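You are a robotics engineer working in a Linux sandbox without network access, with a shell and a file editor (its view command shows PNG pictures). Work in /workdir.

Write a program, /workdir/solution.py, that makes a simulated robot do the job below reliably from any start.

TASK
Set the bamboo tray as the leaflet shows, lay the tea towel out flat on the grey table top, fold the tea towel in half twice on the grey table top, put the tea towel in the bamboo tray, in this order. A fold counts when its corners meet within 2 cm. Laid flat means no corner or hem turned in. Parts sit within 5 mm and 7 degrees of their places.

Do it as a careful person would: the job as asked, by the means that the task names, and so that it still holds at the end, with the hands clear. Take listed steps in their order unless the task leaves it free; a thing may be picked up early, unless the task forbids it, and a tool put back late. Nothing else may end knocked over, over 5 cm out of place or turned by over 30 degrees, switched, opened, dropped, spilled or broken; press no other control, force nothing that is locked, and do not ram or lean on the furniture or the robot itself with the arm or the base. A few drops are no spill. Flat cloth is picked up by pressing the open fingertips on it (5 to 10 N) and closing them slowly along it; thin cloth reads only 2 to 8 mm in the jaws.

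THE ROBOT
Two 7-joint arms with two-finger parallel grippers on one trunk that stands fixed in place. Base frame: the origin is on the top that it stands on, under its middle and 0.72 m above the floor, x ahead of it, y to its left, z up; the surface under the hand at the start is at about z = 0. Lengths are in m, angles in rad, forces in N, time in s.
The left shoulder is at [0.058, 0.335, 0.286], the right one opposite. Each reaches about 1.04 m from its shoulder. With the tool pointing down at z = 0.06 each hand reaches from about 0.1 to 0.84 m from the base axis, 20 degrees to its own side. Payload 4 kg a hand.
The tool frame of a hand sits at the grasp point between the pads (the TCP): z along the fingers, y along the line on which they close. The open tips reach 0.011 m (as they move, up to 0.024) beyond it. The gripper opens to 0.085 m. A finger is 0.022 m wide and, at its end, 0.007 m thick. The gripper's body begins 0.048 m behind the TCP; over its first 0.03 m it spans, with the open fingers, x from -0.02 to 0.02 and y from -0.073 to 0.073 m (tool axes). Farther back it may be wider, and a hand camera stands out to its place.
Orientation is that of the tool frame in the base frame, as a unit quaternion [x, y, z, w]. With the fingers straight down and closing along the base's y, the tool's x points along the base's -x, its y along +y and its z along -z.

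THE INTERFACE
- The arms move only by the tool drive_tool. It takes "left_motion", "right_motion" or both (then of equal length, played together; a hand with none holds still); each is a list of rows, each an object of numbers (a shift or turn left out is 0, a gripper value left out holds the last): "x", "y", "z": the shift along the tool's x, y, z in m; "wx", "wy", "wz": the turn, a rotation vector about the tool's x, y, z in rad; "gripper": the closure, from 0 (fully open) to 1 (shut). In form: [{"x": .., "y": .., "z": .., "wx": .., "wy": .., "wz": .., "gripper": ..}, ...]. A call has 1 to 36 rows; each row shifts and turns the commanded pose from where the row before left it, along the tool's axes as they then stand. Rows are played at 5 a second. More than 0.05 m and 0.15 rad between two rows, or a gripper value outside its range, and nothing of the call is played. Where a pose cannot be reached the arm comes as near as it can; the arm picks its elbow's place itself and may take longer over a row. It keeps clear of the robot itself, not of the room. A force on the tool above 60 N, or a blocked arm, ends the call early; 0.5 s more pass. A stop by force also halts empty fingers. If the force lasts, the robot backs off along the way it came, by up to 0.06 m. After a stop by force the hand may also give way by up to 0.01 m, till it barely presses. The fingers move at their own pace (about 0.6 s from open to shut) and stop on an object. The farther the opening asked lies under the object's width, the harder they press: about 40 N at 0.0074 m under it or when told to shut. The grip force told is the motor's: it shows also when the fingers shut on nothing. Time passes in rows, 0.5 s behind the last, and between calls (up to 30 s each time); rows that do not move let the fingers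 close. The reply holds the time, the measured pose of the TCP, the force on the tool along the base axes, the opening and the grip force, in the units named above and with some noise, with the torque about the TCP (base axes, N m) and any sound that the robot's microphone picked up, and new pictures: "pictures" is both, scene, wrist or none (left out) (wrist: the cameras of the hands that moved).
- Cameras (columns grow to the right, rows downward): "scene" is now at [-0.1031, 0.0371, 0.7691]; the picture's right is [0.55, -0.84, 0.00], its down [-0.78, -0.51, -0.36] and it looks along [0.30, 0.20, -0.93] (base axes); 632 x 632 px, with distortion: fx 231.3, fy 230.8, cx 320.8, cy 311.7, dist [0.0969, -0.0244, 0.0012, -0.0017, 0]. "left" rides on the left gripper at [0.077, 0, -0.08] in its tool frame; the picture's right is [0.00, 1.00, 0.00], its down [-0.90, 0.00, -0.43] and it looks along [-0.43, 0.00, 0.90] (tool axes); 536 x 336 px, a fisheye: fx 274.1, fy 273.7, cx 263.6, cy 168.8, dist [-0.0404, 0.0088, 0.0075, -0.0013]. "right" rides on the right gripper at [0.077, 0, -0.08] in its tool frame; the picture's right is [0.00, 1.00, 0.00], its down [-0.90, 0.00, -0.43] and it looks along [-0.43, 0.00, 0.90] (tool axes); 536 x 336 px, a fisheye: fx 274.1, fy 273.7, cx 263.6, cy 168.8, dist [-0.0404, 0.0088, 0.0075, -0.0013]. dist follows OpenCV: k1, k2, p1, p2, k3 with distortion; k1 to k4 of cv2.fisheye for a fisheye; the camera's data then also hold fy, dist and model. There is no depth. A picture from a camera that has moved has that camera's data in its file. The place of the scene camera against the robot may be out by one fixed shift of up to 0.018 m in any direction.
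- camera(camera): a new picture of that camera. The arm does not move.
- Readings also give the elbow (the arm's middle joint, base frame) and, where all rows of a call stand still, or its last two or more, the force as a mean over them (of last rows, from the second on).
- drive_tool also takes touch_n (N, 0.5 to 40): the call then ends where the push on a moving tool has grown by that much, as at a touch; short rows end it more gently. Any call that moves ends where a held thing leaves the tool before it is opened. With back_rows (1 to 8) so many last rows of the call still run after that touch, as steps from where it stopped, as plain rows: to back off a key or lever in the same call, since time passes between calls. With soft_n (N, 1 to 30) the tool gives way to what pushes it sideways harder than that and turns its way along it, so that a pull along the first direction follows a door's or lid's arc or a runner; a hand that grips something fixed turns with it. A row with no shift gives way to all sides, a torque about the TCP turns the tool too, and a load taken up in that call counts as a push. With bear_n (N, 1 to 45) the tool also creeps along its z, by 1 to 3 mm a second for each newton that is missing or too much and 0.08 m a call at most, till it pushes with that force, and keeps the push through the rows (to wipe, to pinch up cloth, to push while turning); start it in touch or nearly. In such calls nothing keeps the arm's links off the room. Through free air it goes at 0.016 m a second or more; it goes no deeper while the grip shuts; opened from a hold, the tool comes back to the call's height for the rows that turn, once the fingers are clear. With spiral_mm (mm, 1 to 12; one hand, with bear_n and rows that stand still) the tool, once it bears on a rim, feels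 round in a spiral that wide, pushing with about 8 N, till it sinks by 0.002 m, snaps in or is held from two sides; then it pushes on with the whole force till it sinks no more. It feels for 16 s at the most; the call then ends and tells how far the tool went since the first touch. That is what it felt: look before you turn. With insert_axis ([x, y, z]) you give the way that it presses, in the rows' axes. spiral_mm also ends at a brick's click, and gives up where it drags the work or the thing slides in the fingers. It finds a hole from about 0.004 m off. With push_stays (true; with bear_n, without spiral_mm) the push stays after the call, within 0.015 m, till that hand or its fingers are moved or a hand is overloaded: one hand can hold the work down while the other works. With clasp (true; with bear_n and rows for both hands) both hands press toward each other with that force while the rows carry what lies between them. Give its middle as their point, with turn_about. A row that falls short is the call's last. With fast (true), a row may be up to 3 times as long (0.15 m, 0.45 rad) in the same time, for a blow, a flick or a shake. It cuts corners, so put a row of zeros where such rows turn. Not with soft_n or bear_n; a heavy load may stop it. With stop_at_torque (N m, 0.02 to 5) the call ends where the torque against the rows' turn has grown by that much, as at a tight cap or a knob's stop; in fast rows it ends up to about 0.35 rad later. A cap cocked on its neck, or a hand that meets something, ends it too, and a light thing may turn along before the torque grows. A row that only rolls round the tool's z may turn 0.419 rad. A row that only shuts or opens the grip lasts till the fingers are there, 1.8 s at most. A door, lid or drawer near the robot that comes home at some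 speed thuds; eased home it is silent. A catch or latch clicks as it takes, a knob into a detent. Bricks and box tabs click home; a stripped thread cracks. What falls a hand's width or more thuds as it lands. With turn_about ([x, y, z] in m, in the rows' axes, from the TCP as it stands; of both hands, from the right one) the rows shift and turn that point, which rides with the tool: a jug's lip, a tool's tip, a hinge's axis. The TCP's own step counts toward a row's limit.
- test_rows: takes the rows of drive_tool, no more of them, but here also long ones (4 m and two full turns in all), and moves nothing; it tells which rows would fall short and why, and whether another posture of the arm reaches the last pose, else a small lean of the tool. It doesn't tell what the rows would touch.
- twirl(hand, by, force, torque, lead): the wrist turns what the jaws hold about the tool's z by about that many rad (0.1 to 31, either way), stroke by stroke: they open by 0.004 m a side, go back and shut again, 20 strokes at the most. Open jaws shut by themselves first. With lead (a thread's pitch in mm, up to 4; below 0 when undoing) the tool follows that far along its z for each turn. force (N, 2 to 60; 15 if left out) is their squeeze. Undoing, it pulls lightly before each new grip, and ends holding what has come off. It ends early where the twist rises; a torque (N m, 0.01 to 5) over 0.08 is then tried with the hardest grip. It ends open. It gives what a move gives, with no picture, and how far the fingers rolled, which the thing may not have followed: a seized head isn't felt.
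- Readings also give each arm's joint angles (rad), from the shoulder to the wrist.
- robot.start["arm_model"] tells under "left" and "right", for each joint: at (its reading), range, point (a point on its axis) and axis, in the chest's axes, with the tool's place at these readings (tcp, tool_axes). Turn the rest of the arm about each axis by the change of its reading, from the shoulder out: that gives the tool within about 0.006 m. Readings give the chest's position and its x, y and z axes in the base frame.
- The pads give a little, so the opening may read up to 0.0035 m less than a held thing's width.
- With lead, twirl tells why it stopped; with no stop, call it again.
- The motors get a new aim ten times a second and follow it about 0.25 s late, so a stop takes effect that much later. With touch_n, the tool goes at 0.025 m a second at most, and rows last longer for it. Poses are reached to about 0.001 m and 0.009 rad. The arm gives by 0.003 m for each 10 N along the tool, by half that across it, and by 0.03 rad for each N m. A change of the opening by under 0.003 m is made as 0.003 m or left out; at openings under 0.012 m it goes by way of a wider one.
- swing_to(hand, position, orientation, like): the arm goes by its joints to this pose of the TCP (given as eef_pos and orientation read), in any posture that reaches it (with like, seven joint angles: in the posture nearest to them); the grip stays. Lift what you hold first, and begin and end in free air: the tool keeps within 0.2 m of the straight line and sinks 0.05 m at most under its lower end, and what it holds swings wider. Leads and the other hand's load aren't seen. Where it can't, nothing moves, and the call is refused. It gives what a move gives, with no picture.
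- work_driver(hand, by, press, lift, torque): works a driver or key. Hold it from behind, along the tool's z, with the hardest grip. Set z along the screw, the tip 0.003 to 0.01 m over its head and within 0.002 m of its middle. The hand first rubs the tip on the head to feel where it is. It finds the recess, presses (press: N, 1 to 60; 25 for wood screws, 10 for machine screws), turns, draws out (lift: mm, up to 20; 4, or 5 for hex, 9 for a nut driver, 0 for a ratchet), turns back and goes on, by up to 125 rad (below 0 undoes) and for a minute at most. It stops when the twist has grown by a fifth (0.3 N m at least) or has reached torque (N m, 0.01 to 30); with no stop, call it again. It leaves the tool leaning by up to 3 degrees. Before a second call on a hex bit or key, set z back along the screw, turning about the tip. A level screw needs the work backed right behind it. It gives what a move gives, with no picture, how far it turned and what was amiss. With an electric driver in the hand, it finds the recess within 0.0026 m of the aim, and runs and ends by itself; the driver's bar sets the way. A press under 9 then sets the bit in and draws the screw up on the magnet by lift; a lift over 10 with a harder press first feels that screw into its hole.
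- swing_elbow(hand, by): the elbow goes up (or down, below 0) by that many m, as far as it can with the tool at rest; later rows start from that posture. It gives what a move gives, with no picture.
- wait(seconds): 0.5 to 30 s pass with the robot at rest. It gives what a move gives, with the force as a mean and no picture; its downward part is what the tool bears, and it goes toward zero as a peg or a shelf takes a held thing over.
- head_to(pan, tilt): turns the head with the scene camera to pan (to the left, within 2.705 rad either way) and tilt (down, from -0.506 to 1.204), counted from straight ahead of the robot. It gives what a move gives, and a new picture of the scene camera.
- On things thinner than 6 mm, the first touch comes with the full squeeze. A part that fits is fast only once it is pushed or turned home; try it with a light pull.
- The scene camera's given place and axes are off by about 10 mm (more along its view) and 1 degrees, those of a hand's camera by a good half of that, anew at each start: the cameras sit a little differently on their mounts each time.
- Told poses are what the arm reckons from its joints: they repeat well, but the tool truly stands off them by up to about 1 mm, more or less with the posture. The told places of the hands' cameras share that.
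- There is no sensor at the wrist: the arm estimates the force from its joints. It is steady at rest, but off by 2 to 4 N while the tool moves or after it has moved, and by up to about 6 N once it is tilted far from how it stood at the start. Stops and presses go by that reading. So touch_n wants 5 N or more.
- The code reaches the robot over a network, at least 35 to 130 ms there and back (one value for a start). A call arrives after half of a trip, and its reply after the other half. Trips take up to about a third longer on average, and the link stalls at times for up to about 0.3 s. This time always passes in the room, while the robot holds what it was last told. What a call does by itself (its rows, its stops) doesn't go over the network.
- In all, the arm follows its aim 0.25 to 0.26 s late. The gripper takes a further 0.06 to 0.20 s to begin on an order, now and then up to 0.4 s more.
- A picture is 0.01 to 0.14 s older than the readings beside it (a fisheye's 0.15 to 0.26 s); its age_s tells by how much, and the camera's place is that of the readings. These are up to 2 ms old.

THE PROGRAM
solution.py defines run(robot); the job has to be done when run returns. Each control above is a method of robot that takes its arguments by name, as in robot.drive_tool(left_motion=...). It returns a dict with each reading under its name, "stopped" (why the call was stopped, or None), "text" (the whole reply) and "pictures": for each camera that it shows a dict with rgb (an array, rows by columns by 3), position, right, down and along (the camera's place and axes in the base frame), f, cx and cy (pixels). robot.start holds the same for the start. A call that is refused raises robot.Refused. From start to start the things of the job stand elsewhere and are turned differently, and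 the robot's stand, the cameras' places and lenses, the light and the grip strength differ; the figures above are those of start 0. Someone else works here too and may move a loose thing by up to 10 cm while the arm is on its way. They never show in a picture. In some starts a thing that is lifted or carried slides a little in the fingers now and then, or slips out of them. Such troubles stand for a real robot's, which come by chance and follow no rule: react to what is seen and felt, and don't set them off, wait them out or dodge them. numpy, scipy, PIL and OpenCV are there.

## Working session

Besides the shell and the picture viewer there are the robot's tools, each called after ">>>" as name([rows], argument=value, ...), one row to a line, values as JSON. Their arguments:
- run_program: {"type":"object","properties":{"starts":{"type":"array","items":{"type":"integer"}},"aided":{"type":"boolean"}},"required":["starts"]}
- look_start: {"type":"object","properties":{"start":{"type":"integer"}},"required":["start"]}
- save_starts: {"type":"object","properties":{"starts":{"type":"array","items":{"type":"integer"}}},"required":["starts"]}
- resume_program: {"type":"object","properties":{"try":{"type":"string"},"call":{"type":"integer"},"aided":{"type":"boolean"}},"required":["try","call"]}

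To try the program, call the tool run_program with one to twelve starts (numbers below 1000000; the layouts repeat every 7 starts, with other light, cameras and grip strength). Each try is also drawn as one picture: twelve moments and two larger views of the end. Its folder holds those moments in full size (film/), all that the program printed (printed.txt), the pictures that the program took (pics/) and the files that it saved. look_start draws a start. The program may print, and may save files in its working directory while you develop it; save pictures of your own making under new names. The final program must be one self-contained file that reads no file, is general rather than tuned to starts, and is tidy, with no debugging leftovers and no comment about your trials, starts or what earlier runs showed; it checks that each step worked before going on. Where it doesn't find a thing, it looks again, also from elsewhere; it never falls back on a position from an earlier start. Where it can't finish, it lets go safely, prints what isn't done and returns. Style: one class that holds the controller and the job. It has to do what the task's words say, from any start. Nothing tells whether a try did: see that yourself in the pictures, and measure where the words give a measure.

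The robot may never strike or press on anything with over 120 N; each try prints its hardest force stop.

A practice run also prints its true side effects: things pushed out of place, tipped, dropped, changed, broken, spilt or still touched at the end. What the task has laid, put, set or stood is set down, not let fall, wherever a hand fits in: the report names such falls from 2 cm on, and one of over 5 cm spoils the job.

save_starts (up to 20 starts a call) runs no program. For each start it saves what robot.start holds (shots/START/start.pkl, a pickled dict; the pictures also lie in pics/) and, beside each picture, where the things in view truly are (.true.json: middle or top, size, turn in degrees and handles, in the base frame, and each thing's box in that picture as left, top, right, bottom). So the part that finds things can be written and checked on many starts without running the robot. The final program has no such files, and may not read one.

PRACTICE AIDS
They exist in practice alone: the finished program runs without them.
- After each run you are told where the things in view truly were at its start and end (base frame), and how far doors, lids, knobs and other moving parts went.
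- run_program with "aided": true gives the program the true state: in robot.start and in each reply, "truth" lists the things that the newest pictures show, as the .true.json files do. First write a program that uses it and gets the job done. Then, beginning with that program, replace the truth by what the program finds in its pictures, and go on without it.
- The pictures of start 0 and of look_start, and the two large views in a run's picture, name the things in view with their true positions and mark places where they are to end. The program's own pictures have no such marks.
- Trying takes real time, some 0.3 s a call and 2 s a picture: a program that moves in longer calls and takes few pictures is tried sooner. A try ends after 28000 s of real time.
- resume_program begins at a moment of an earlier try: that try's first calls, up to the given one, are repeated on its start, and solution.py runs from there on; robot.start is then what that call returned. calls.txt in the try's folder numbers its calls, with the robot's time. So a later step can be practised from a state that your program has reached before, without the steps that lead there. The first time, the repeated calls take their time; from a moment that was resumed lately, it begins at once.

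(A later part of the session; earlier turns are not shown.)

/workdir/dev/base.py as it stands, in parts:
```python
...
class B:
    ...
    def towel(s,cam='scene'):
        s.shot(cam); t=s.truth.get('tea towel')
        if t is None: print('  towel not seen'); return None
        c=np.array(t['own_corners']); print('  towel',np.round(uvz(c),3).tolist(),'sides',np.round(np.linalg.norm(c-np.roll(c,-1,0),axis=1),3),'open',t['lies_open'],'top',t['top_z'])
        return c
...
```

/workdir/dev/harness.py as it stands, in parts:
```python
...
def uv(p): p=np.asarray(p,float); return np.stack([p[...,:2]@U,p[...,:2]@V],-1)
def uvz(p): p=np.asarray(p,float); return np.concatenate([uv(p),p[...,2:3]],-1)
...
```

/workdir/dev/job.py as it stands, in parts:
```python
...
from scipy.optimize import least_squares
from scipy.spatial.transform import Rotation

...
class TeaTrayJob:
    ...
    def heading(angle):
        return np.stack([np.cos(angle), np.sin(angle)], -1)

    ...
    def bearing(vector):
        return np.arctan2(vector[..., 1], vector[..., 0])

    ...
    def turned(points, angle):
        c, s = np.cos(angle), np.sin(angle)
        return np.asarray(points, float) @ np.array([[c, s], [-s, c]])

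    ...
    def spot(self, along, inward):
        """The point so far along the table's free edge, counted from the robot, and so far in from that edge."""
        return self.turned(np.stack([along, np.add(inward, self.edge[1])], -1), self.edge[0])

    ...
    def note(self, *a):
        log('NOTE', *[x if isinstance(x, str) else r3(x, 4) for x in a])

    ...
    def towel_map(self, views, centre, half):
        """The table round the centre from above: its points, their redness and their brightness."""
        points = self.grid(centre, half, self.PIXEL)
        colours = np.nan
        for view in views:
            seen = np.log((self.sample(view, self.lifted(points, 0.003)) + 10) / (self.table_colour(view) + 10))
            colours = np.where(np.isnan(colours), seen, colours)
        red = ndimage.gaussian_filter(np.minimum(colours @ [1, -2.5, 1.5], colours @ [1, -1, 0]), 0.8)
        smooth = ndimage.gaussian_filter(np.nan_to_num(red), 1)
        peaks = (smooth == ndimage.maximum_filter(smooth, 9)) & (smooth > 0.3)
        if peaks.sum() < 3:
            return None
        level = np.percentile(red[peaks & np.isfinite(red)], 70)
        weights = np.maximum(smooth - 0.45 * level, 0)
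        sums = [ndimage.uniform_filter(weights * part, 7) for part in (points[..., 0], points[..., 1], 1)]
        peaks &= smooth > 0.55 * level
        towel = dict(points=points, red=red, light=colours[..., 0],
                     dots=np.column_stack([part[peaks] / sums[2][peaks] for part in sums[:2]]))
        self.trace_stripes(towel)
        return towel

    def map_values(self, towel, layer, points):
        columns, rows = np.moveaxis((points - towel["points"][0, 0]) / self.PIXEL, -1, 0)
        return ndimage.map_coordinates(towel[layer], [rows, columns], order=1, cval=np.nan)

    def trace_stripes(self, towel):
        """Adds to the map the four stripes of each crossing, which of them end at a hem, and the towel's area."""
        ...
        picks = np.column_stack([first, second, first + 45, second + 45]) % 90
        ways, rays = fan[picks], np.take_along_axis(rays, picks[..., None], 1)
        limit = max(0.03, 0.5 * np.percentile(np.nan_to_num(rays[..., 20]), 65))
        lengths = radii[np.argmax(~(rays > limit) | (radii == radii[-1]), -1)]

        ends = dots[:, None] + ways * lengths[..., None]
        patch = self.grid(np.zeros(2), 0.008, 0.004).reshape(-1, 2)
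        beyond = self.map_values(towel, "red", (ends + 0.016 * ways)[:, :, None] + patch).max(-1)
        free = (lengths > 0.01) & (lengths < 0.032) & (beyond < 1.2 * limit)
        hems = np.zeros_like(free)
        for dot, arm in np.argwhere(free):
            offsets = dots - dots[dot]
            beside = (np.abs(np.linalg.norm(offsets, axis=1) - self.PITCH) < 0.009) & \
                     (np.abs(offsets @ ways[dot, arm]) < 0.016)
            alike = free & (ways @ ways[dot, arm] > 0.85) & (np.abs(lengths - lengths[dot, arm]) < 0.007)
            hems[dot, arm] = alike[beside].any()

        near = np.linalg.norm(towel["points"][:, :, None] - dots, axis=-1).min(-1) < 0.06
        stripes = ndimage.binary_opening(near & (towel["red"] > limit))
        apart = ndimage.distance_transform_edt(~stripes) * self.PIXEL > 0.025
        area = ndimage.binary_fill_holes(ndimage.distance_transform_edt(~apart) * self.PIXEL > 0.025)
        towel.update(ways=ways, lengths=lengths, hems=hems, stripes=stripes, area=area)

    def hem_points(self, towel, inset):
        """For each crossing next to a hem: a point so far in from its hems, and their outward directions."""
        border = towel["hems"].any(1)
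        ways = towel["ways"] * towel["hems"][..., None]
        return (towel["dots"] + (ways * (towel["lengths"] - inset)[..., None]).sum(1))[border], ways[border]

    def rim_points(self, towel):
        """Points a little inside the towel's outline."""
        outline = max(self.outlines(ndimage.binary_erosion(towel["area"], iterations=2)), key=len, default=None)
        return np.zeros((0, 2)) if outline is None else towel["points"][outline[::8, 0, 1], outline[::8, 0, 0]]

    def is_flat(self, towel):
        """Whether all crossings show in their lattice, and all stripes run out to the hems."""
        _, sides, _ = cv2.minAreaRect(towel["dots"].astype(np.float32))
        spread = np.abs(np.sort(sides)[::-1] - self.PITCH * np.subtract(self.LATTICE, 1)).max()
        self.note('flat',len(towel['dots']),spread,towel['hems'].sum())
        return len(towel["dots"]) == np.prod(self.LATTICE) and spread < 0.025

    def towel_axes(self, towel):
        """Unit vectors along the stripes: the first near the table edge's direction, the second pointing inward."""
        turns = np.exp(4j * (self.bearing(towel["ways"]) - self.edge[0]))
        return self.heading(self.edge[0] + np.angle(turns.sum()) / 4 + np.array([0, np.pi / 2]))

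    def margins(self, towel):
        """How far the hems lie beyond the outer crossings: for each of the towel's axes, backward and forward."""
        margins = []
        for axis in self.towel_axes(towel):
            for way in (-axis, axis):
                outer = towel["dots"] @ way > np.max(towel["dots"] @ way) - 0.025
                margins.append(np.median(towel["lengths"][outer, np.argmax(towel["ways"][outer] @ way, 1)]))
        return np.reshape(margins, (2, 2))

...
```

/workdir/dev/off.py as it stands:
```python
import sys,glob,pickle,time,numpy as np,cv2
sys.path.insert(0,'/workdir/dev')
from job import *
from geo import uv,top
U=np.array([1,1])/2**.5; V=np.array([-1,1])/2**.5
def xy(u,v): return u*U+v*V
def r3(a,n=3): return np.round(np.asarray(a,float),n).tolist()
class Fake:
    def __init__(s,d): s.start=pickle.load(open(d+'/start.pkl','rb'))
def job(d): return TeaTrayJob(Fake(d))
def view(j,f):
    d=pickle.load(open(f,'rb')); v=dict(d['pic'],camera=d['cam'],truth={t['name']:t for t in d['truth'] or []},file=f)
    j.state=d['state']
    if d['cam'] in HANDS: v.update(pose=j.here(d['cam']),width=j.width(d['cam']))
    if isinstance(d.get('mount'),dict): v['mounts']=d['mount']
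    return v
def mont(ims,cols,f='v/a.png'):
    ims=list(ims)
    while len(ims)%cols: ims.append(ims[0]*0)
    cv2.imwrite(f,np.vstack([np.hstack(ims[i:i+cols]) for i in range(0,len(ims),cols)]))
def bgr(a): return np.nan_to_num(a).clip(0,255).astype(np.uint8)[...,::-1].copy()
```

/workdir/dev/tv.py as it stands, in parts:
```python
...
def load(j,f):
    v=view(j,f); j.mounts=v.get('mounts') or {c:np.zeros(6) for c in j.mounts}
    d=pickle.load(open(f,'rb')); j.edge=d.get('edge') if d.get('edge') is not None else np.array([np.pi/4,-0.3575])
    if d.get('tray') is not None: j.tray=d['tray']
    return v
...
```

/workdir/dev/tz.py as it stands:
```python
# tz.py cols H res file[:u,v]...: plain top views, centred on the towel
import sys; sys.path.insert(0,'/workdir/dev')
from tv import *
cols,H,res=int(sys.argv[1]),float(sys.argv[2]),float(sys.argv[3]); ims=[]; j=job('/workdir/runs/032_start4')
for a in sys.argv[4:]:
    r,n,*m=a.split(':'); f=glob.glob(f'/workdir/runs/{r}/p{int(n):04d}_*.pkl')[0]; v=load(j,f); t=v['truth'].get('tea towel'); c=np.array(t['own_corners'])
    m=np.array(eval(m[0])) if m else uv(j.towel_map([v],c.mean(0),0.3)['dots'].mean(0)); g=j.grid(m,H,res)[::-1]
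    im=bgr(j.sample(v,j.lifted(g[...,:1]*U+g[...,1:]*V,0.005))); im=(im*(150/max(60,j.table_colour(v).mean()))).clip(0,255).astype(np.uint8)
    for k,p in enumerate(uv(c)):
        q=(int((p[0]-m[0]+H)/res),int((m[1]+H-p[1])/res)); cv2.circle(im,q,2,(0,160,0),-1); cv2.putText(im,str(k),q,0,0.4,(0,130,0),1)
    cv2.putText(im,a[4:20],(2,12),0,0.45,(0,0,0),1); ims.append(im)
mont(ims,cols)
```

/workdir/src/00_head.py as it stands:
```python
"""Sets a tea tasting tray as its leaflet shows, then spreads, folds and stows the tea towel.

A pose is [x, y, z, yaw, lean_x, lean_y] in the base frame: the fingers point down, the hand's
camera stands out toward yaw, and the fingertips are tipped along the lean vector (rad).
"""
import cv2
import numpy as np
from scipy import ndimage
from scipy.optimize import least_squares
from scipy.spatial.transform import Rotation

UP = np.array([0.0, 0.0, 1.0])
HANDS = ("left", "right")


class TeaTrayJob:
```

View /workdir/v/a.png

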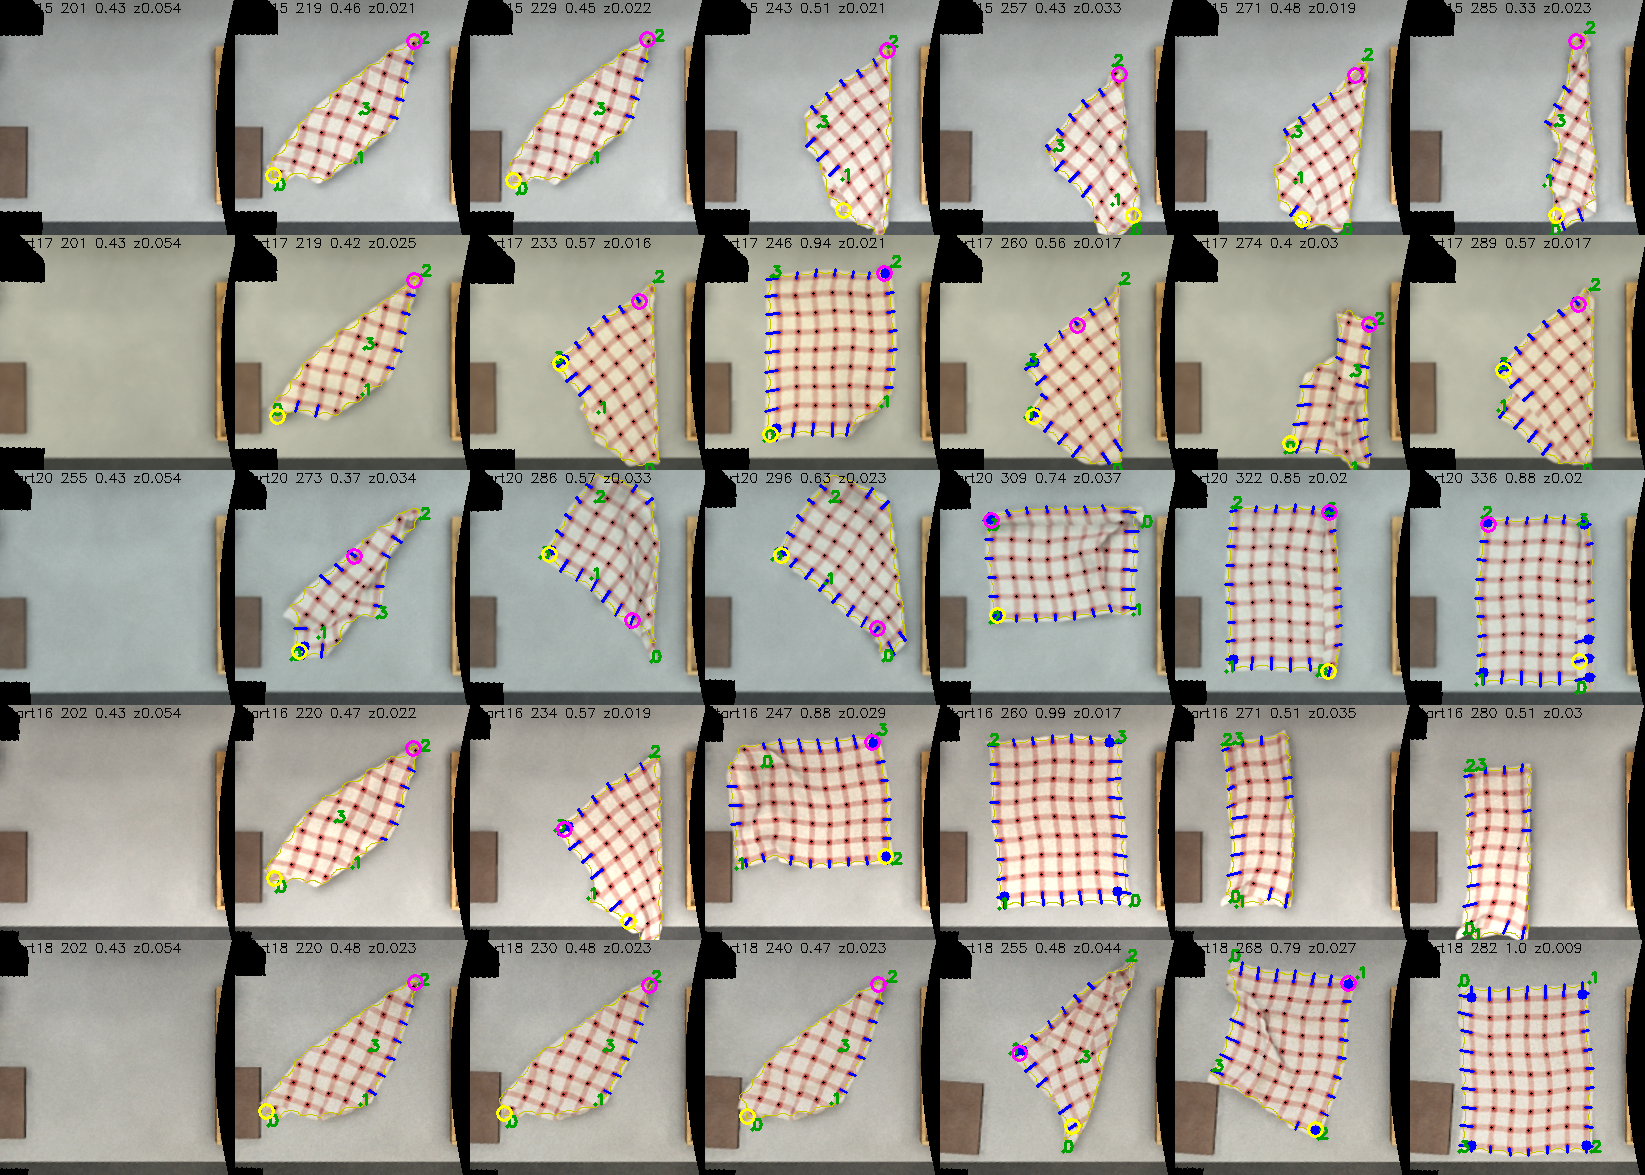

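```bash
cd /workdir; cat > /tmp/a.py <<'E'
import sys; sys.path.insert(0,'/workdir/dev')
from tv import *
j=job('runs/032_start4')
for R,n in (('035_start16',260),('035_start17',246),('035_start18',268),('035_start17',233),('035_start17',302),('035_start19',264),('035_start20',322)):
    v=load(j,f'runs/{R}/p{n:04d}_right.pkl'); tm=j.towel_map([v],j.spot(0.31,0.2),0.34); c=np.array(v['truth']['tea towel']['own_corners'])
    print(R,n,len(tm['dots']))
    for k in range(4):
        d=np.linalg.norm(tm['dots']-c[k,:2],axis=1); i=d.argmin()
        print('  ',k,'z',c[k,2],'d %.3f'%d[i],(tm['lengths'][i]*1e3).round().astype(int),tm['hems'][i]*1)
E
python3 /tmp/a.py; python3 dev/tz.py 3 0.21 0.0008 035_start16:260 035_start17:246 035_start20:322
```

```text
035_start16 260 63
   0 z 0.006 d 0.039 [26 61 61 26] [1 0 0 1]
   1 z 0.007 d 0.027 [61 14 25 61] [0 1 1 0]
   2 z 0.017 d 0.013 [10 14 61 61] [0 1 0 0]
   3 z 0.01 d 0.015 [24 14 61 51] [1 1 0 0]
035_start17 246 60
   0 z 0.001 d 0.036 [61 61 27 26] [0 0 1 1]
   1 z 0.001 d 0.029 [22 61 61 21] [0 0 0 0]
   2 z 0.008 d 0.019 [16 57 61 13] [1 0 0 1]
   3 z 0.015 d 0.013 [61 10 22 59] [0 0 1 0]
035_start18 268 51
   0 z 0.001 d 0.036 [61 25 26 33] [0 1 0 0]
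   1 z 0.001 d 0.025 [18 61 61 14] [1 0 0 1]
   2 z 0.007 d 0.019 [61 55 13 14] [0 0 1 1]
   3 z 0.002 d 0.021 [43 61 26 15] [0 0 1 0]
035_start17 233 33
   0 z -0.069 d 0.044 [61 38 21 14] [0 0 0 0]
   1 z 0.001 d 0.022 [59 27 61 61] [0 0 0 0]
   2 z 0.008 d 0.054 [43 14 51 58] [0 1 0 0]
   3 z 0.009 d 0.024 [61 14 26 59] [0 1 1 0]
035_start17 302 63
   0 z 0.003 d 0.039 [61 26 26 55] [0 1 1 0]
   1 z 0.01 d 0.018 [61 61 23 14] [0 0 1 1]
   2 z 0.01 d 0.016 [14 61 61 12] [1 0 0 1]
   3 z 0.015 d 0.013 [61 10 23 61] [0 0 0 0]
035_start19 264 63
   0 z 0.001 d 0.028 [61 17 26 61] [0 1 1 0]
   1 z 0.004 d 0.027 [25 61 61 13] [1 0 0 1]
   2 z 0.008 d 0.020 [14 61 61 14] [1 0 0 1]
   3 z 0.001 d 0.026 [61 61 25 14] [0 0 1 1]
035_start20 322 55
   0 z 0.014 d 0.038 [61 19 30 13] [0 0 1 1]
   1 z 0.004 d 0.029 [61 15 25 61] [0 1 1 0]
   2 z 0.001 d 0.011 [10 13 61 53] [0 1 0 0]
   3 z 0.004 d 0.006 [15 46 61 15] [1 0 0 1]
```

View /workdir/v/a.png

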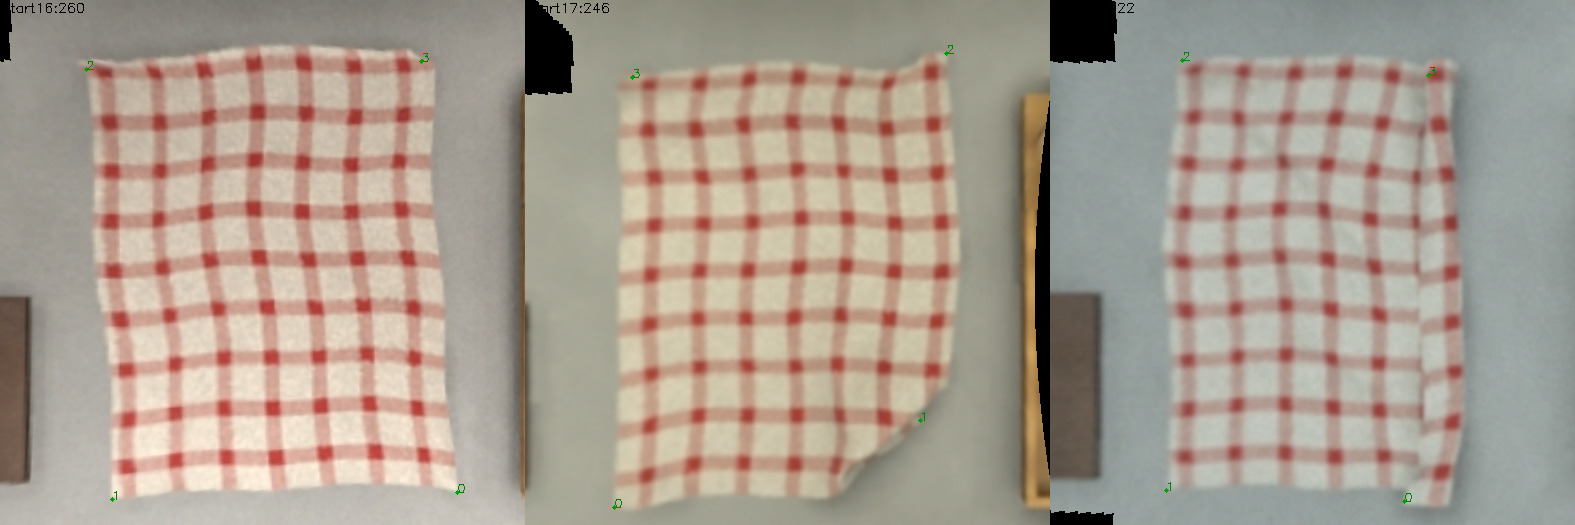

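```bash
cd /workdir; python3 - <<'E'
p='/workdir/src/50_cloth.py'; s=open(p).read()
a=s.index("        free = (lengths > 0.01)"); b=s.index("        near = np.linalg.norm(towel[\"points\"]")
s=s[:a]+'''        free = (lengths > 0.007) & (lengths < 0.033) & (beyond < 1.2 * limit)
        owners, outward = np.nonzero(free)[0], ways[free]
        offsets = dots[owners] - dots[owners, None]
        beside = (np.abs(np.linalg.norm(offsets, axis=-1) - self.PITCH) < 0.01) & (outward @ outward.T > 0.85) \\
            & (np.abs((offsets * outward).sum(-1)) < 0.016) & (np.abs(lengths[free] - lengths[free][:, None]) < 0.008)
        hems = np.full(free.shape, -1)
        hems[free] = connected_components(beside, directed=False)[1]

'''+s[b:]
a=s.index("    def hem_points("); b=s.index("    def rim_points(")
s=s[:a]+'''    def hem_points(self, towel, inset):
        """For each stripe that ends at a hem: a point so far inside, the way out, the hem's number, and if at a corner."""
        hems = towel["hems"]
        counts = np.bincount(hems.ravel() + 1)[hems + 1]
        dots, arms = np.nonzero((hems >= 0) & (counts > 1))
        steps = towel["ways"] * ((hems >= 0) * (towel["lengths"] - inset))[..., None]
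        points = towel["dots"][dots] + steps[dots, arms] + steps[dots, arms - 1] + steps[dots, arms - 3]
        return points, towel["ways"][dots, arms], hems[dots, arms], np.maximum(hems[dots, arms - 1], hems[dots, arms - 3]) >= 0

'''+s[b:]
a=s.index("    def is_flat("); b=s.index("    def towel_axes(")
s=s[:a]+s[b:]
a=s.index("    def margins(")
s=s[:a]+'''    def lattice(self, towel):
        """The top layer's crossings as an array, in their order along the towel's axes; NaN where one doesn't show."""
        dots, axes = towel["dots"], self.towel_axes(towel)
        queue = [np.linalg.norm(dots - dots.mean(0), axis=1).argmin()]
        cells = {queue[0]: (0, 0)}
        for dot in queue:
            for step in ((1, 0), (0, 1), (-1, 0), (0, -1)):
                way = step @ axes + towel["ways"][dot, np.argmax(towel["ways"][dot] @ (step @ axes))]
                gaps = np.linalg.norm(dots - dots[dot] - self.PITCH * way / np.linalg.norm(way), axis=1)
                if gaps.min() < 0.009 and gaps.argmin() not in cells:
                    cells[gaps.argmin()] = np.add(cells[dot], step)
                    queue.append(gaps.argmin())
        cells = np.array(list(cells.values()))
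        lattice = np.full((*np.ptp(cells, axis=0) + 1, 2), np.nan)
        lattice[tuple((cells - cells.min(0)).T)] = dots[queue]
        return lattice

    def lattice_point(self, lattice, cell):
        """Where the cloth lies at these lattice coordinates, going by the crossings near them."""
        cells = np.argwhere(np.isfinite(lattice[..., 0]))
        weights = 1 / (0.5 + np.linalg.norm(cells - cell, axis=1)[:, None]) ** 2
        terms = np.column_stack([np.ones(len(cells)), cells - cell])
        return np.linalg.lstsq(terms * weights, lattice[tuple(cells.T)] * weights, rcond=None)[0][0]

    def stripe_ends(self, towel, lattice, axis, end):
        """How far the stripes run on beyond the lattice's low (0) or high (1) end of this axis, in any layer."""
        rows = np.moveaxis(lattice, axis, 0)[::1 - 2 * end]
        outer, inner = (np.array([self.lattice_point(rows, (row, k)) for k in range(rows.shape[1])]) for row in (0, 1))
        ways = self.heading(self.bearing(outer - inner))
        radii = np.arange(0, 0.07, 0.001)
        rays = np.max([self.map_values(towel, "red", outer[:, None] + ways[:, None] * radii[:, None] + aside * self.turned(ways, np.pi / 2)[:, None])
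                       for aside in (-0.003, 0, 0.003)], axis=0)
        limit = 0.5 * np.nanmedian(self.map_values(towel, "red", (outer + inner) / 2))
        return radii[len(radii) - 1 - np.argmax(rays[:, ::-1] > limit, 1)]

    def towel_bounds(self, towel):
        """The towel's axes, and the least and the greatest coordinates along them that any layer reaches."""
        axes = self.towel_axes(towel)
        return axes, *np.percentile(towel["points"][towel["stripes"]] @ axes.T, (0.2, 99.8), axis=0)
'''
open(p,'w').write(s)
p='/workdir/src/00_head.py'; s=open(p).read()
s=s.replace("from scipy.spatial","from scipy.sparse.csgraph import connected_components\nfrom scipy.spatial"); open(p,'w').write(s)
E
cat src/[0-8]*.py > dev/job.py
cat > /tmp/a.py <<'E'
import sys; sys.path.insert(0,'/workdir/dev')
from tv import *
j=job('runs/032_start4')
for a in sys.argv[1:]:
    R,n=a.split(':'); v=load(j,glob.glob(f'runs/{R}/p{int(n):04d}_*.pkl')[0]); tm=j.towel_map([v],j.spot(0.31,0.2),0.34); t=v['truth']['tea towel']; c=uvz(t['own_corners'])
    L=j.lattice(tm); ax,lo,hi=j.towel_bounds(tm)
    near=[(a,b) if c[a,2]>c[b,2] else (b,a) for a in range(4) for b in range(a+1,4) if np.linalg.norm(c[a]-c[b])<0.09]
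    print(a,t['lies_open'],L.shape[:2],np.isfinite(L[...,0]).sum(),len(tm['dots']),'box',((hi-lo)*1e3).round(),'z',(c[:,2]*1e3).round(),*[f"{a}{b}@v{c[a,1]:.2f}:{((c[a]-c[b])[:2]*1e3).round()}" for a,b in near])
    print('    ',*[(j.stripe_ends(tm,L,x,e)*1e3).round().astype(int) for x in (0,1) for e in (0,1)])
E
python3 /tmp/a.py 035_start16:260 035_start17:302 035_start18:282 035_start19:264 035_start17:246 035_start20:322 035_start20:336 037_start16:27 038_start16:28 039_start18:27 040_start19:28 041_start19:43 035_start16:271 035_start17:313 035_start16:291
```

```text
Traceback (most recent call last):
  File "/tmp/a.py", line 5, in <module>
    R,n=a.split(':'); v=load(j,glob.glob(f'runs/{R}/p{int(n):04d}_*.pkl')[0]); tm=j.towel_map([v],j.spot(0.31,0.2),0.34); t=v['truth']['tea towel']; c=uvz(t['own_corners'])
                                                                                                                                                       ^^^
NameError: name 'uvz' is not defined. Did you mean: 'uv'?
```

```bash
cd /workdir; echo "def uvz(p): p=np.asarray(p,float); return np.concatenate([uv(p),p[...,2:3]],-1)" >> dev/off.py; cp /tmp/a.py dev/lat.py; python3 dev/lat.py 035_start16:260 035_start17:302 035_start18:282 035_start19:264 035_start17:246 035_start20:322 035_start20:336 037_start16:27 038_start16:28 039_start18:27 040_start19:28 041_start19:43 035_start16:271 035_start17:313 035_start16:291
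```

```text
035_start16:260 0.99 (7, 9) 63 63 box [273. 350.] z [ 6.  7. 17. 10.]
     [13 14 12 13 13 14 14 14 13] [25 24 25 26 26 26 25 24 23] [24 23 26 26 26 26 25] [10 12 14 14 14 14 13]
035_start17:302 0.97 (7, 9) 63 63 box [273. 347.] z [ 3. 10. 10. 15.]
     [25 24 25 25 25 25 25 23 22] [13 14 14 14 13 14 14 13 11] [25 25 26 25 25 25 22] [10 12 14 12 12 11 13]
035_start18:282 1.0 (7, 9) 63 63 box [272. 350.] z [1. 1. 8. 1.]
     [24 24 64 27 28 25 21 27 25] [12 13 12 13 14 14 13 14 13] [13 14 14 14 14 15 14] [23 24 24 24 26 25 23]
035_start19:264 1.0 (7, 9) 63 63 box [274. 349.] z [1. 4. 8. 1.]
     [24 27 23 26 27 27 25 26 25] [13 14 13 13 14 13 12 13 12] [13 14 13 14 13 14 13] [17 22 25 25 26 25 24]
035_start17:246 0.94 (7, 9) 60 60 box [268. 347.] z [ 1.  1.  8. 15.]
     [26 26 25 25 25 25 26 23 22] [69 69 14 14 14 14 13 14 12] [25 25 25 25 25 69 69] [10 13 13 13 12 11 15]
035_start20:322 0.85 (6, 9) 54 55 box [236. 351.] z [14.  4.  1.  4.]
     [14 15 12 14 14 14 15 14 12] [11 10 10 10 10  9 10 12 15] [24 24 25 25 25 30] [ 9 11 13 14 13 14]
035_start20:336 0.88 (6, 9) 54 56 box [242. 352.] z [6. 4. 3. 4.]
     [13 14 12 13 15 13 15 13 13] [10  9  9 10 10  8  8 10 11] [23 25 26 26 25 27] [11 12 13 14 14 15]
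037_start16:27 0.52 (3, 9) 26 28 box [140. 350.] z [12.  4. 10. 21.] 01@v-0.32:[-5. -5.] 32@v0.02:[ 21. -17.]
     [29 29 28 30 37 42 39 34 26] [35 35 33 31 23 14 20 30 34] [25 26 26] [13 14 14]
038_start16:28 0.52 (4, 9) 28 28 box [137. 353.] z [10.  8. 10. 19.] 01@v-0.33:[ 2. -9.] 32@v0.02:[ 18. -10.]
     [69 69 69  5 15 15 13  7  0] [34 29 28 26 19 15 16 22  5] [69 25 26 25] [10 12 15 20]
039_start18:27 0.53 (4, 9) 30 30 box [146. 352.] z [ 1. 16.  2.  1.] 10@v0.01:[15. -4.] 23@v-0.34:[18. -3.]
     [27 24 20 15 22 26 26 28 23] [ 0  2  8  9  8  2 69 69  0] [15 16 15 13] [24 26 27 24]
040_start19:28 0.54 (3, 9) 27 31 box [155. 349.] z [ 1. 14.  3.  1.] 10@v0.03:[36. -5.] 23@v-0.32:[23. -1.]
     [38 38 32 33 36 44 47 49 48] [27 27 31 32 27 27 28 28 29] [13 13 15] [22 25 26]
041_start19:43 0.51 (4, 9) 36 36 box [144. 351.] z [ 1. 15.  3.  1.] 10@v0.02:[ -1. -14.] 23@v-0.32:[ 0. -1.]
     [13 12 15 14 14 15 14 15 12] [ 8  9  9  9 10  9  8  8  8] [13 14 13 13] [24 25 26 26]
035_start16:271 0.51 (4, 9) 23 27 box [142. 358.] z [35.  9. 11.  8.] 01@v-0.31:[-11.  10.] 23@v0.02:[-24.  -3.]
     [18 27 24 26 30 39 40 39 43] [10  4 69 69 69 69 69 69 69] [28 30 25 27] [13 15 24 69]
035_start17:313 0.5 (4, 9) 35 35 box [145. 355.] z [ 4.  8. 24. 12.] 10@v-0.31:[16. 18.] 23@v0.03:[-1.  8.]
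     [19 15 15 14 14 15 15 15  4] [8 8 8 9 9 9 9 9 8] [25 24 27 26] [18 11 14 15]
035_start16:291 0.28 (4, 4) 15 15 box [148. 183.] z [8. 4. 5. 5.] 01@v-0.05:[-28. -11.] 02@v-0.05:[-22. -19.] 03@v-0.05:[-44. -20.] 21@v-0.03:[-6.  8.] 31@v-0.03:[16.  9.] 32@v-0.03:[22.  1.]
     [14 15 19 15] [11  8  7  3] [30 25 20 21] [30 36 38 40]
```

```bash
cd /workdir; python3 - <<'E'
p='/workdir/src/50_cloth.py'; s=open(p).read()
a=s.index("    def stripe_ends("); b=s.index("    def towel_bounds(")
s=s[:a]+'''    def stripe_ends(self, towel, axis, end):
        """How far the stripes run on beyond the lattice's low (0) or high (1) end of this axis, in any layer."""
        rows = np.moveaxis(towel["lattice"], axis, 0)[::1 - 2 * end]
        outer, inner = (np.array([self.lattice_point(rows, (row, k)) for k in range(rows.shape[1])]) for row in (0, 1))
        ways, radii = self.heading(self.bearing(outer - inner))[:, None], np.arange(0, 0.07, 0.001)
        rays = np.max([self.map_values(towel, "red", outer[:, None] + ways * radii[:, None] + self.turned(ways, np.pi / 2) * aside)
                       for aside in np.linspace(-0.012, 0.012, 7)], axis=0)
        red = rays > 0.5 * np.nanmedian(self.map_values(towel, "red", (outer + inner) / 2))
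        return radii[np.argmin(ndimage.grey_closing(red, (1, 7)) & (radii < radii[-1]), 1)]

    def margins(self, towel):
        """How far the hems lie beyond the outer crossings: for each of the towel's axes, backward and forward."""
        return np.array([[np.median(self.stripe_ends(towel, axis, end)) for end in (0, 1)] for axis in (0, 1)])

    def towel_corners(self, towel, margins):
        """The corners of the top layer, indexed by the low (0) or high (1) end of each of the towel's axes."""
        lattice = towel["lattice"]
        cells = margins / self.PITCH * [-1, 1] + np.outer(np.subtract(lattice.shape[:2], 1), [0, 1])
        return np.array([[self.lattice_point(lattice, (x, y)) for y in cells[1]] for x in cells[0]])

    def lies_open(self, towel):
        """Whether nearly all crossings show in their lattice."""
        shown = np.isfinite(towel["lattice"][..., 0])
        return sorted(shown.shape) == sorted(self.LATTICE) and shown.sum() >= shown.size - 2

    def turned_in(self, towel):
        """How much is missing from the open towel's hems or corners where that is most."""
        margins = self.margins(towel)
        missing = [margins[axis, end] - self.stripe_ends(towel, axis, end).min() for axis, end in np.ndindex(2, 2)]
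        missing += list(self.PITCH - margins.sum(1))
        corners, steps = self.towel_corners(towel, margins).reshape(4, 2), np.arange(-0.012, 0.03, 0.001)
        for corner, inward in zip(corners, np.array([[1, 1], [1, -1], [-1, 1], [-1, -1]]) @ self.towel_axes(towel)):
            line = corner + np.outer(steps, inward)
            light, red = (self.map_values(towel, layer, line) for layer in ("light", "red"))
            missing.append(steps[np.argmax((light > light[:4].mean() + 0.08) | (red > 0.15) | (steps == steps[-1]))])
        self.note('missing',np.array(missing)*1e3)
        return max(missing)

'''+s[b:]
s=s.replace("        self.trace_stripes(towel)\n","        self.trace_stripes(towel)\n        towel[\"lattice\"] = self.lattice(towel)\n")
open(p,'w').write(s)
E
cat src/[0-8]*.py > dev/job.py
cat > dev/flat.py <<'E'
import sys; sys.path.insert(0,'/workdir/dev')
from tv import *
j=job('runs/032_start4'); j.note=lambda *a:print('   ',np.round(a[1]).astype(int),end='')
for f in sorted(sum((glob.glob(f'runs/{p}/p0*_right.pkl') for p in sys.argv[1:]),[])):
    d=pickle.load(open(f,'rb')); t=[t for t in d['truth'] or [] if t['name']=='tea towel']
    if not t or t[0]['lies_open']<0.9 or d['state']['right_eef_pos'][2]<0.25: continue
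    v=load(j,f); tm=j.towel_map([v],j.spot(0.31,0.2),0.34); t=t[0]; c=uvz(t['own_corners'])
    if tm is None: continue
    print(f[5:-10],t['lies_open'],tm['lattice'].shape[:2],j.lies_open(tm),end='')
    if j.lies_open(tm):
        j.turned_in(tm); C=uv(j.towel_corners(tm,j.margins(tm))).reshape(4,2); k=[np.linalg.norm(c[:,:2]-p,axis=1).argmin() for p in C]
        print(' err',(np.linalg.norm(c[k,:2]-C,axis=1)*1e3).round().astype(int),'z',(c[k,2]*1e3).round().astype(int),end='')
    print()
E
python3 dev/flat.py '02[0-9]_*' '03[0-5]_*'
```

```text
033_start5/p0004 0.99 (7, 9) False
033_start5/p0010 0.99 (7, 9) True    [15 25  1  2  0 24  5  8  0 18] err [25 12 24 19] z [ 1 14  2  2]
035_start16/p0260 0.99 (7, 9) True    [ 1  2  3  4  0 -2  2  4  1  9] err [ 3 12  3 16] z [ 7 17  6 10]
035_start17/p0246 0.94 (7, 9) False
035_start17/p0302 0.97 (7, 9) True    [ 3  3  3  2 -1  1  0  5  9  3] err [ 3 14 12  3] z [ 3 15 10 10]
035_start18/p0282 1.0 (7, 9) True    [4 1 1 1 0 0 4 2 4 1] err [2 2 3 1] z [1 1 8 1]
035_start19/p0264 1.0 (7, 9) True    [ 3  1  0  8 -1  0  3  8  1  3] err [ 3 11  1  4] z [1 1 8 4]
035_start20/p0359 0.98 (7, 9) True    [24  3  1  6  2 -1 -8 28 -8  8] err [ 2 55  7  5] z [ 2  3 15 11]
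035_start20/p0369 0.93 (7, 9) False
```

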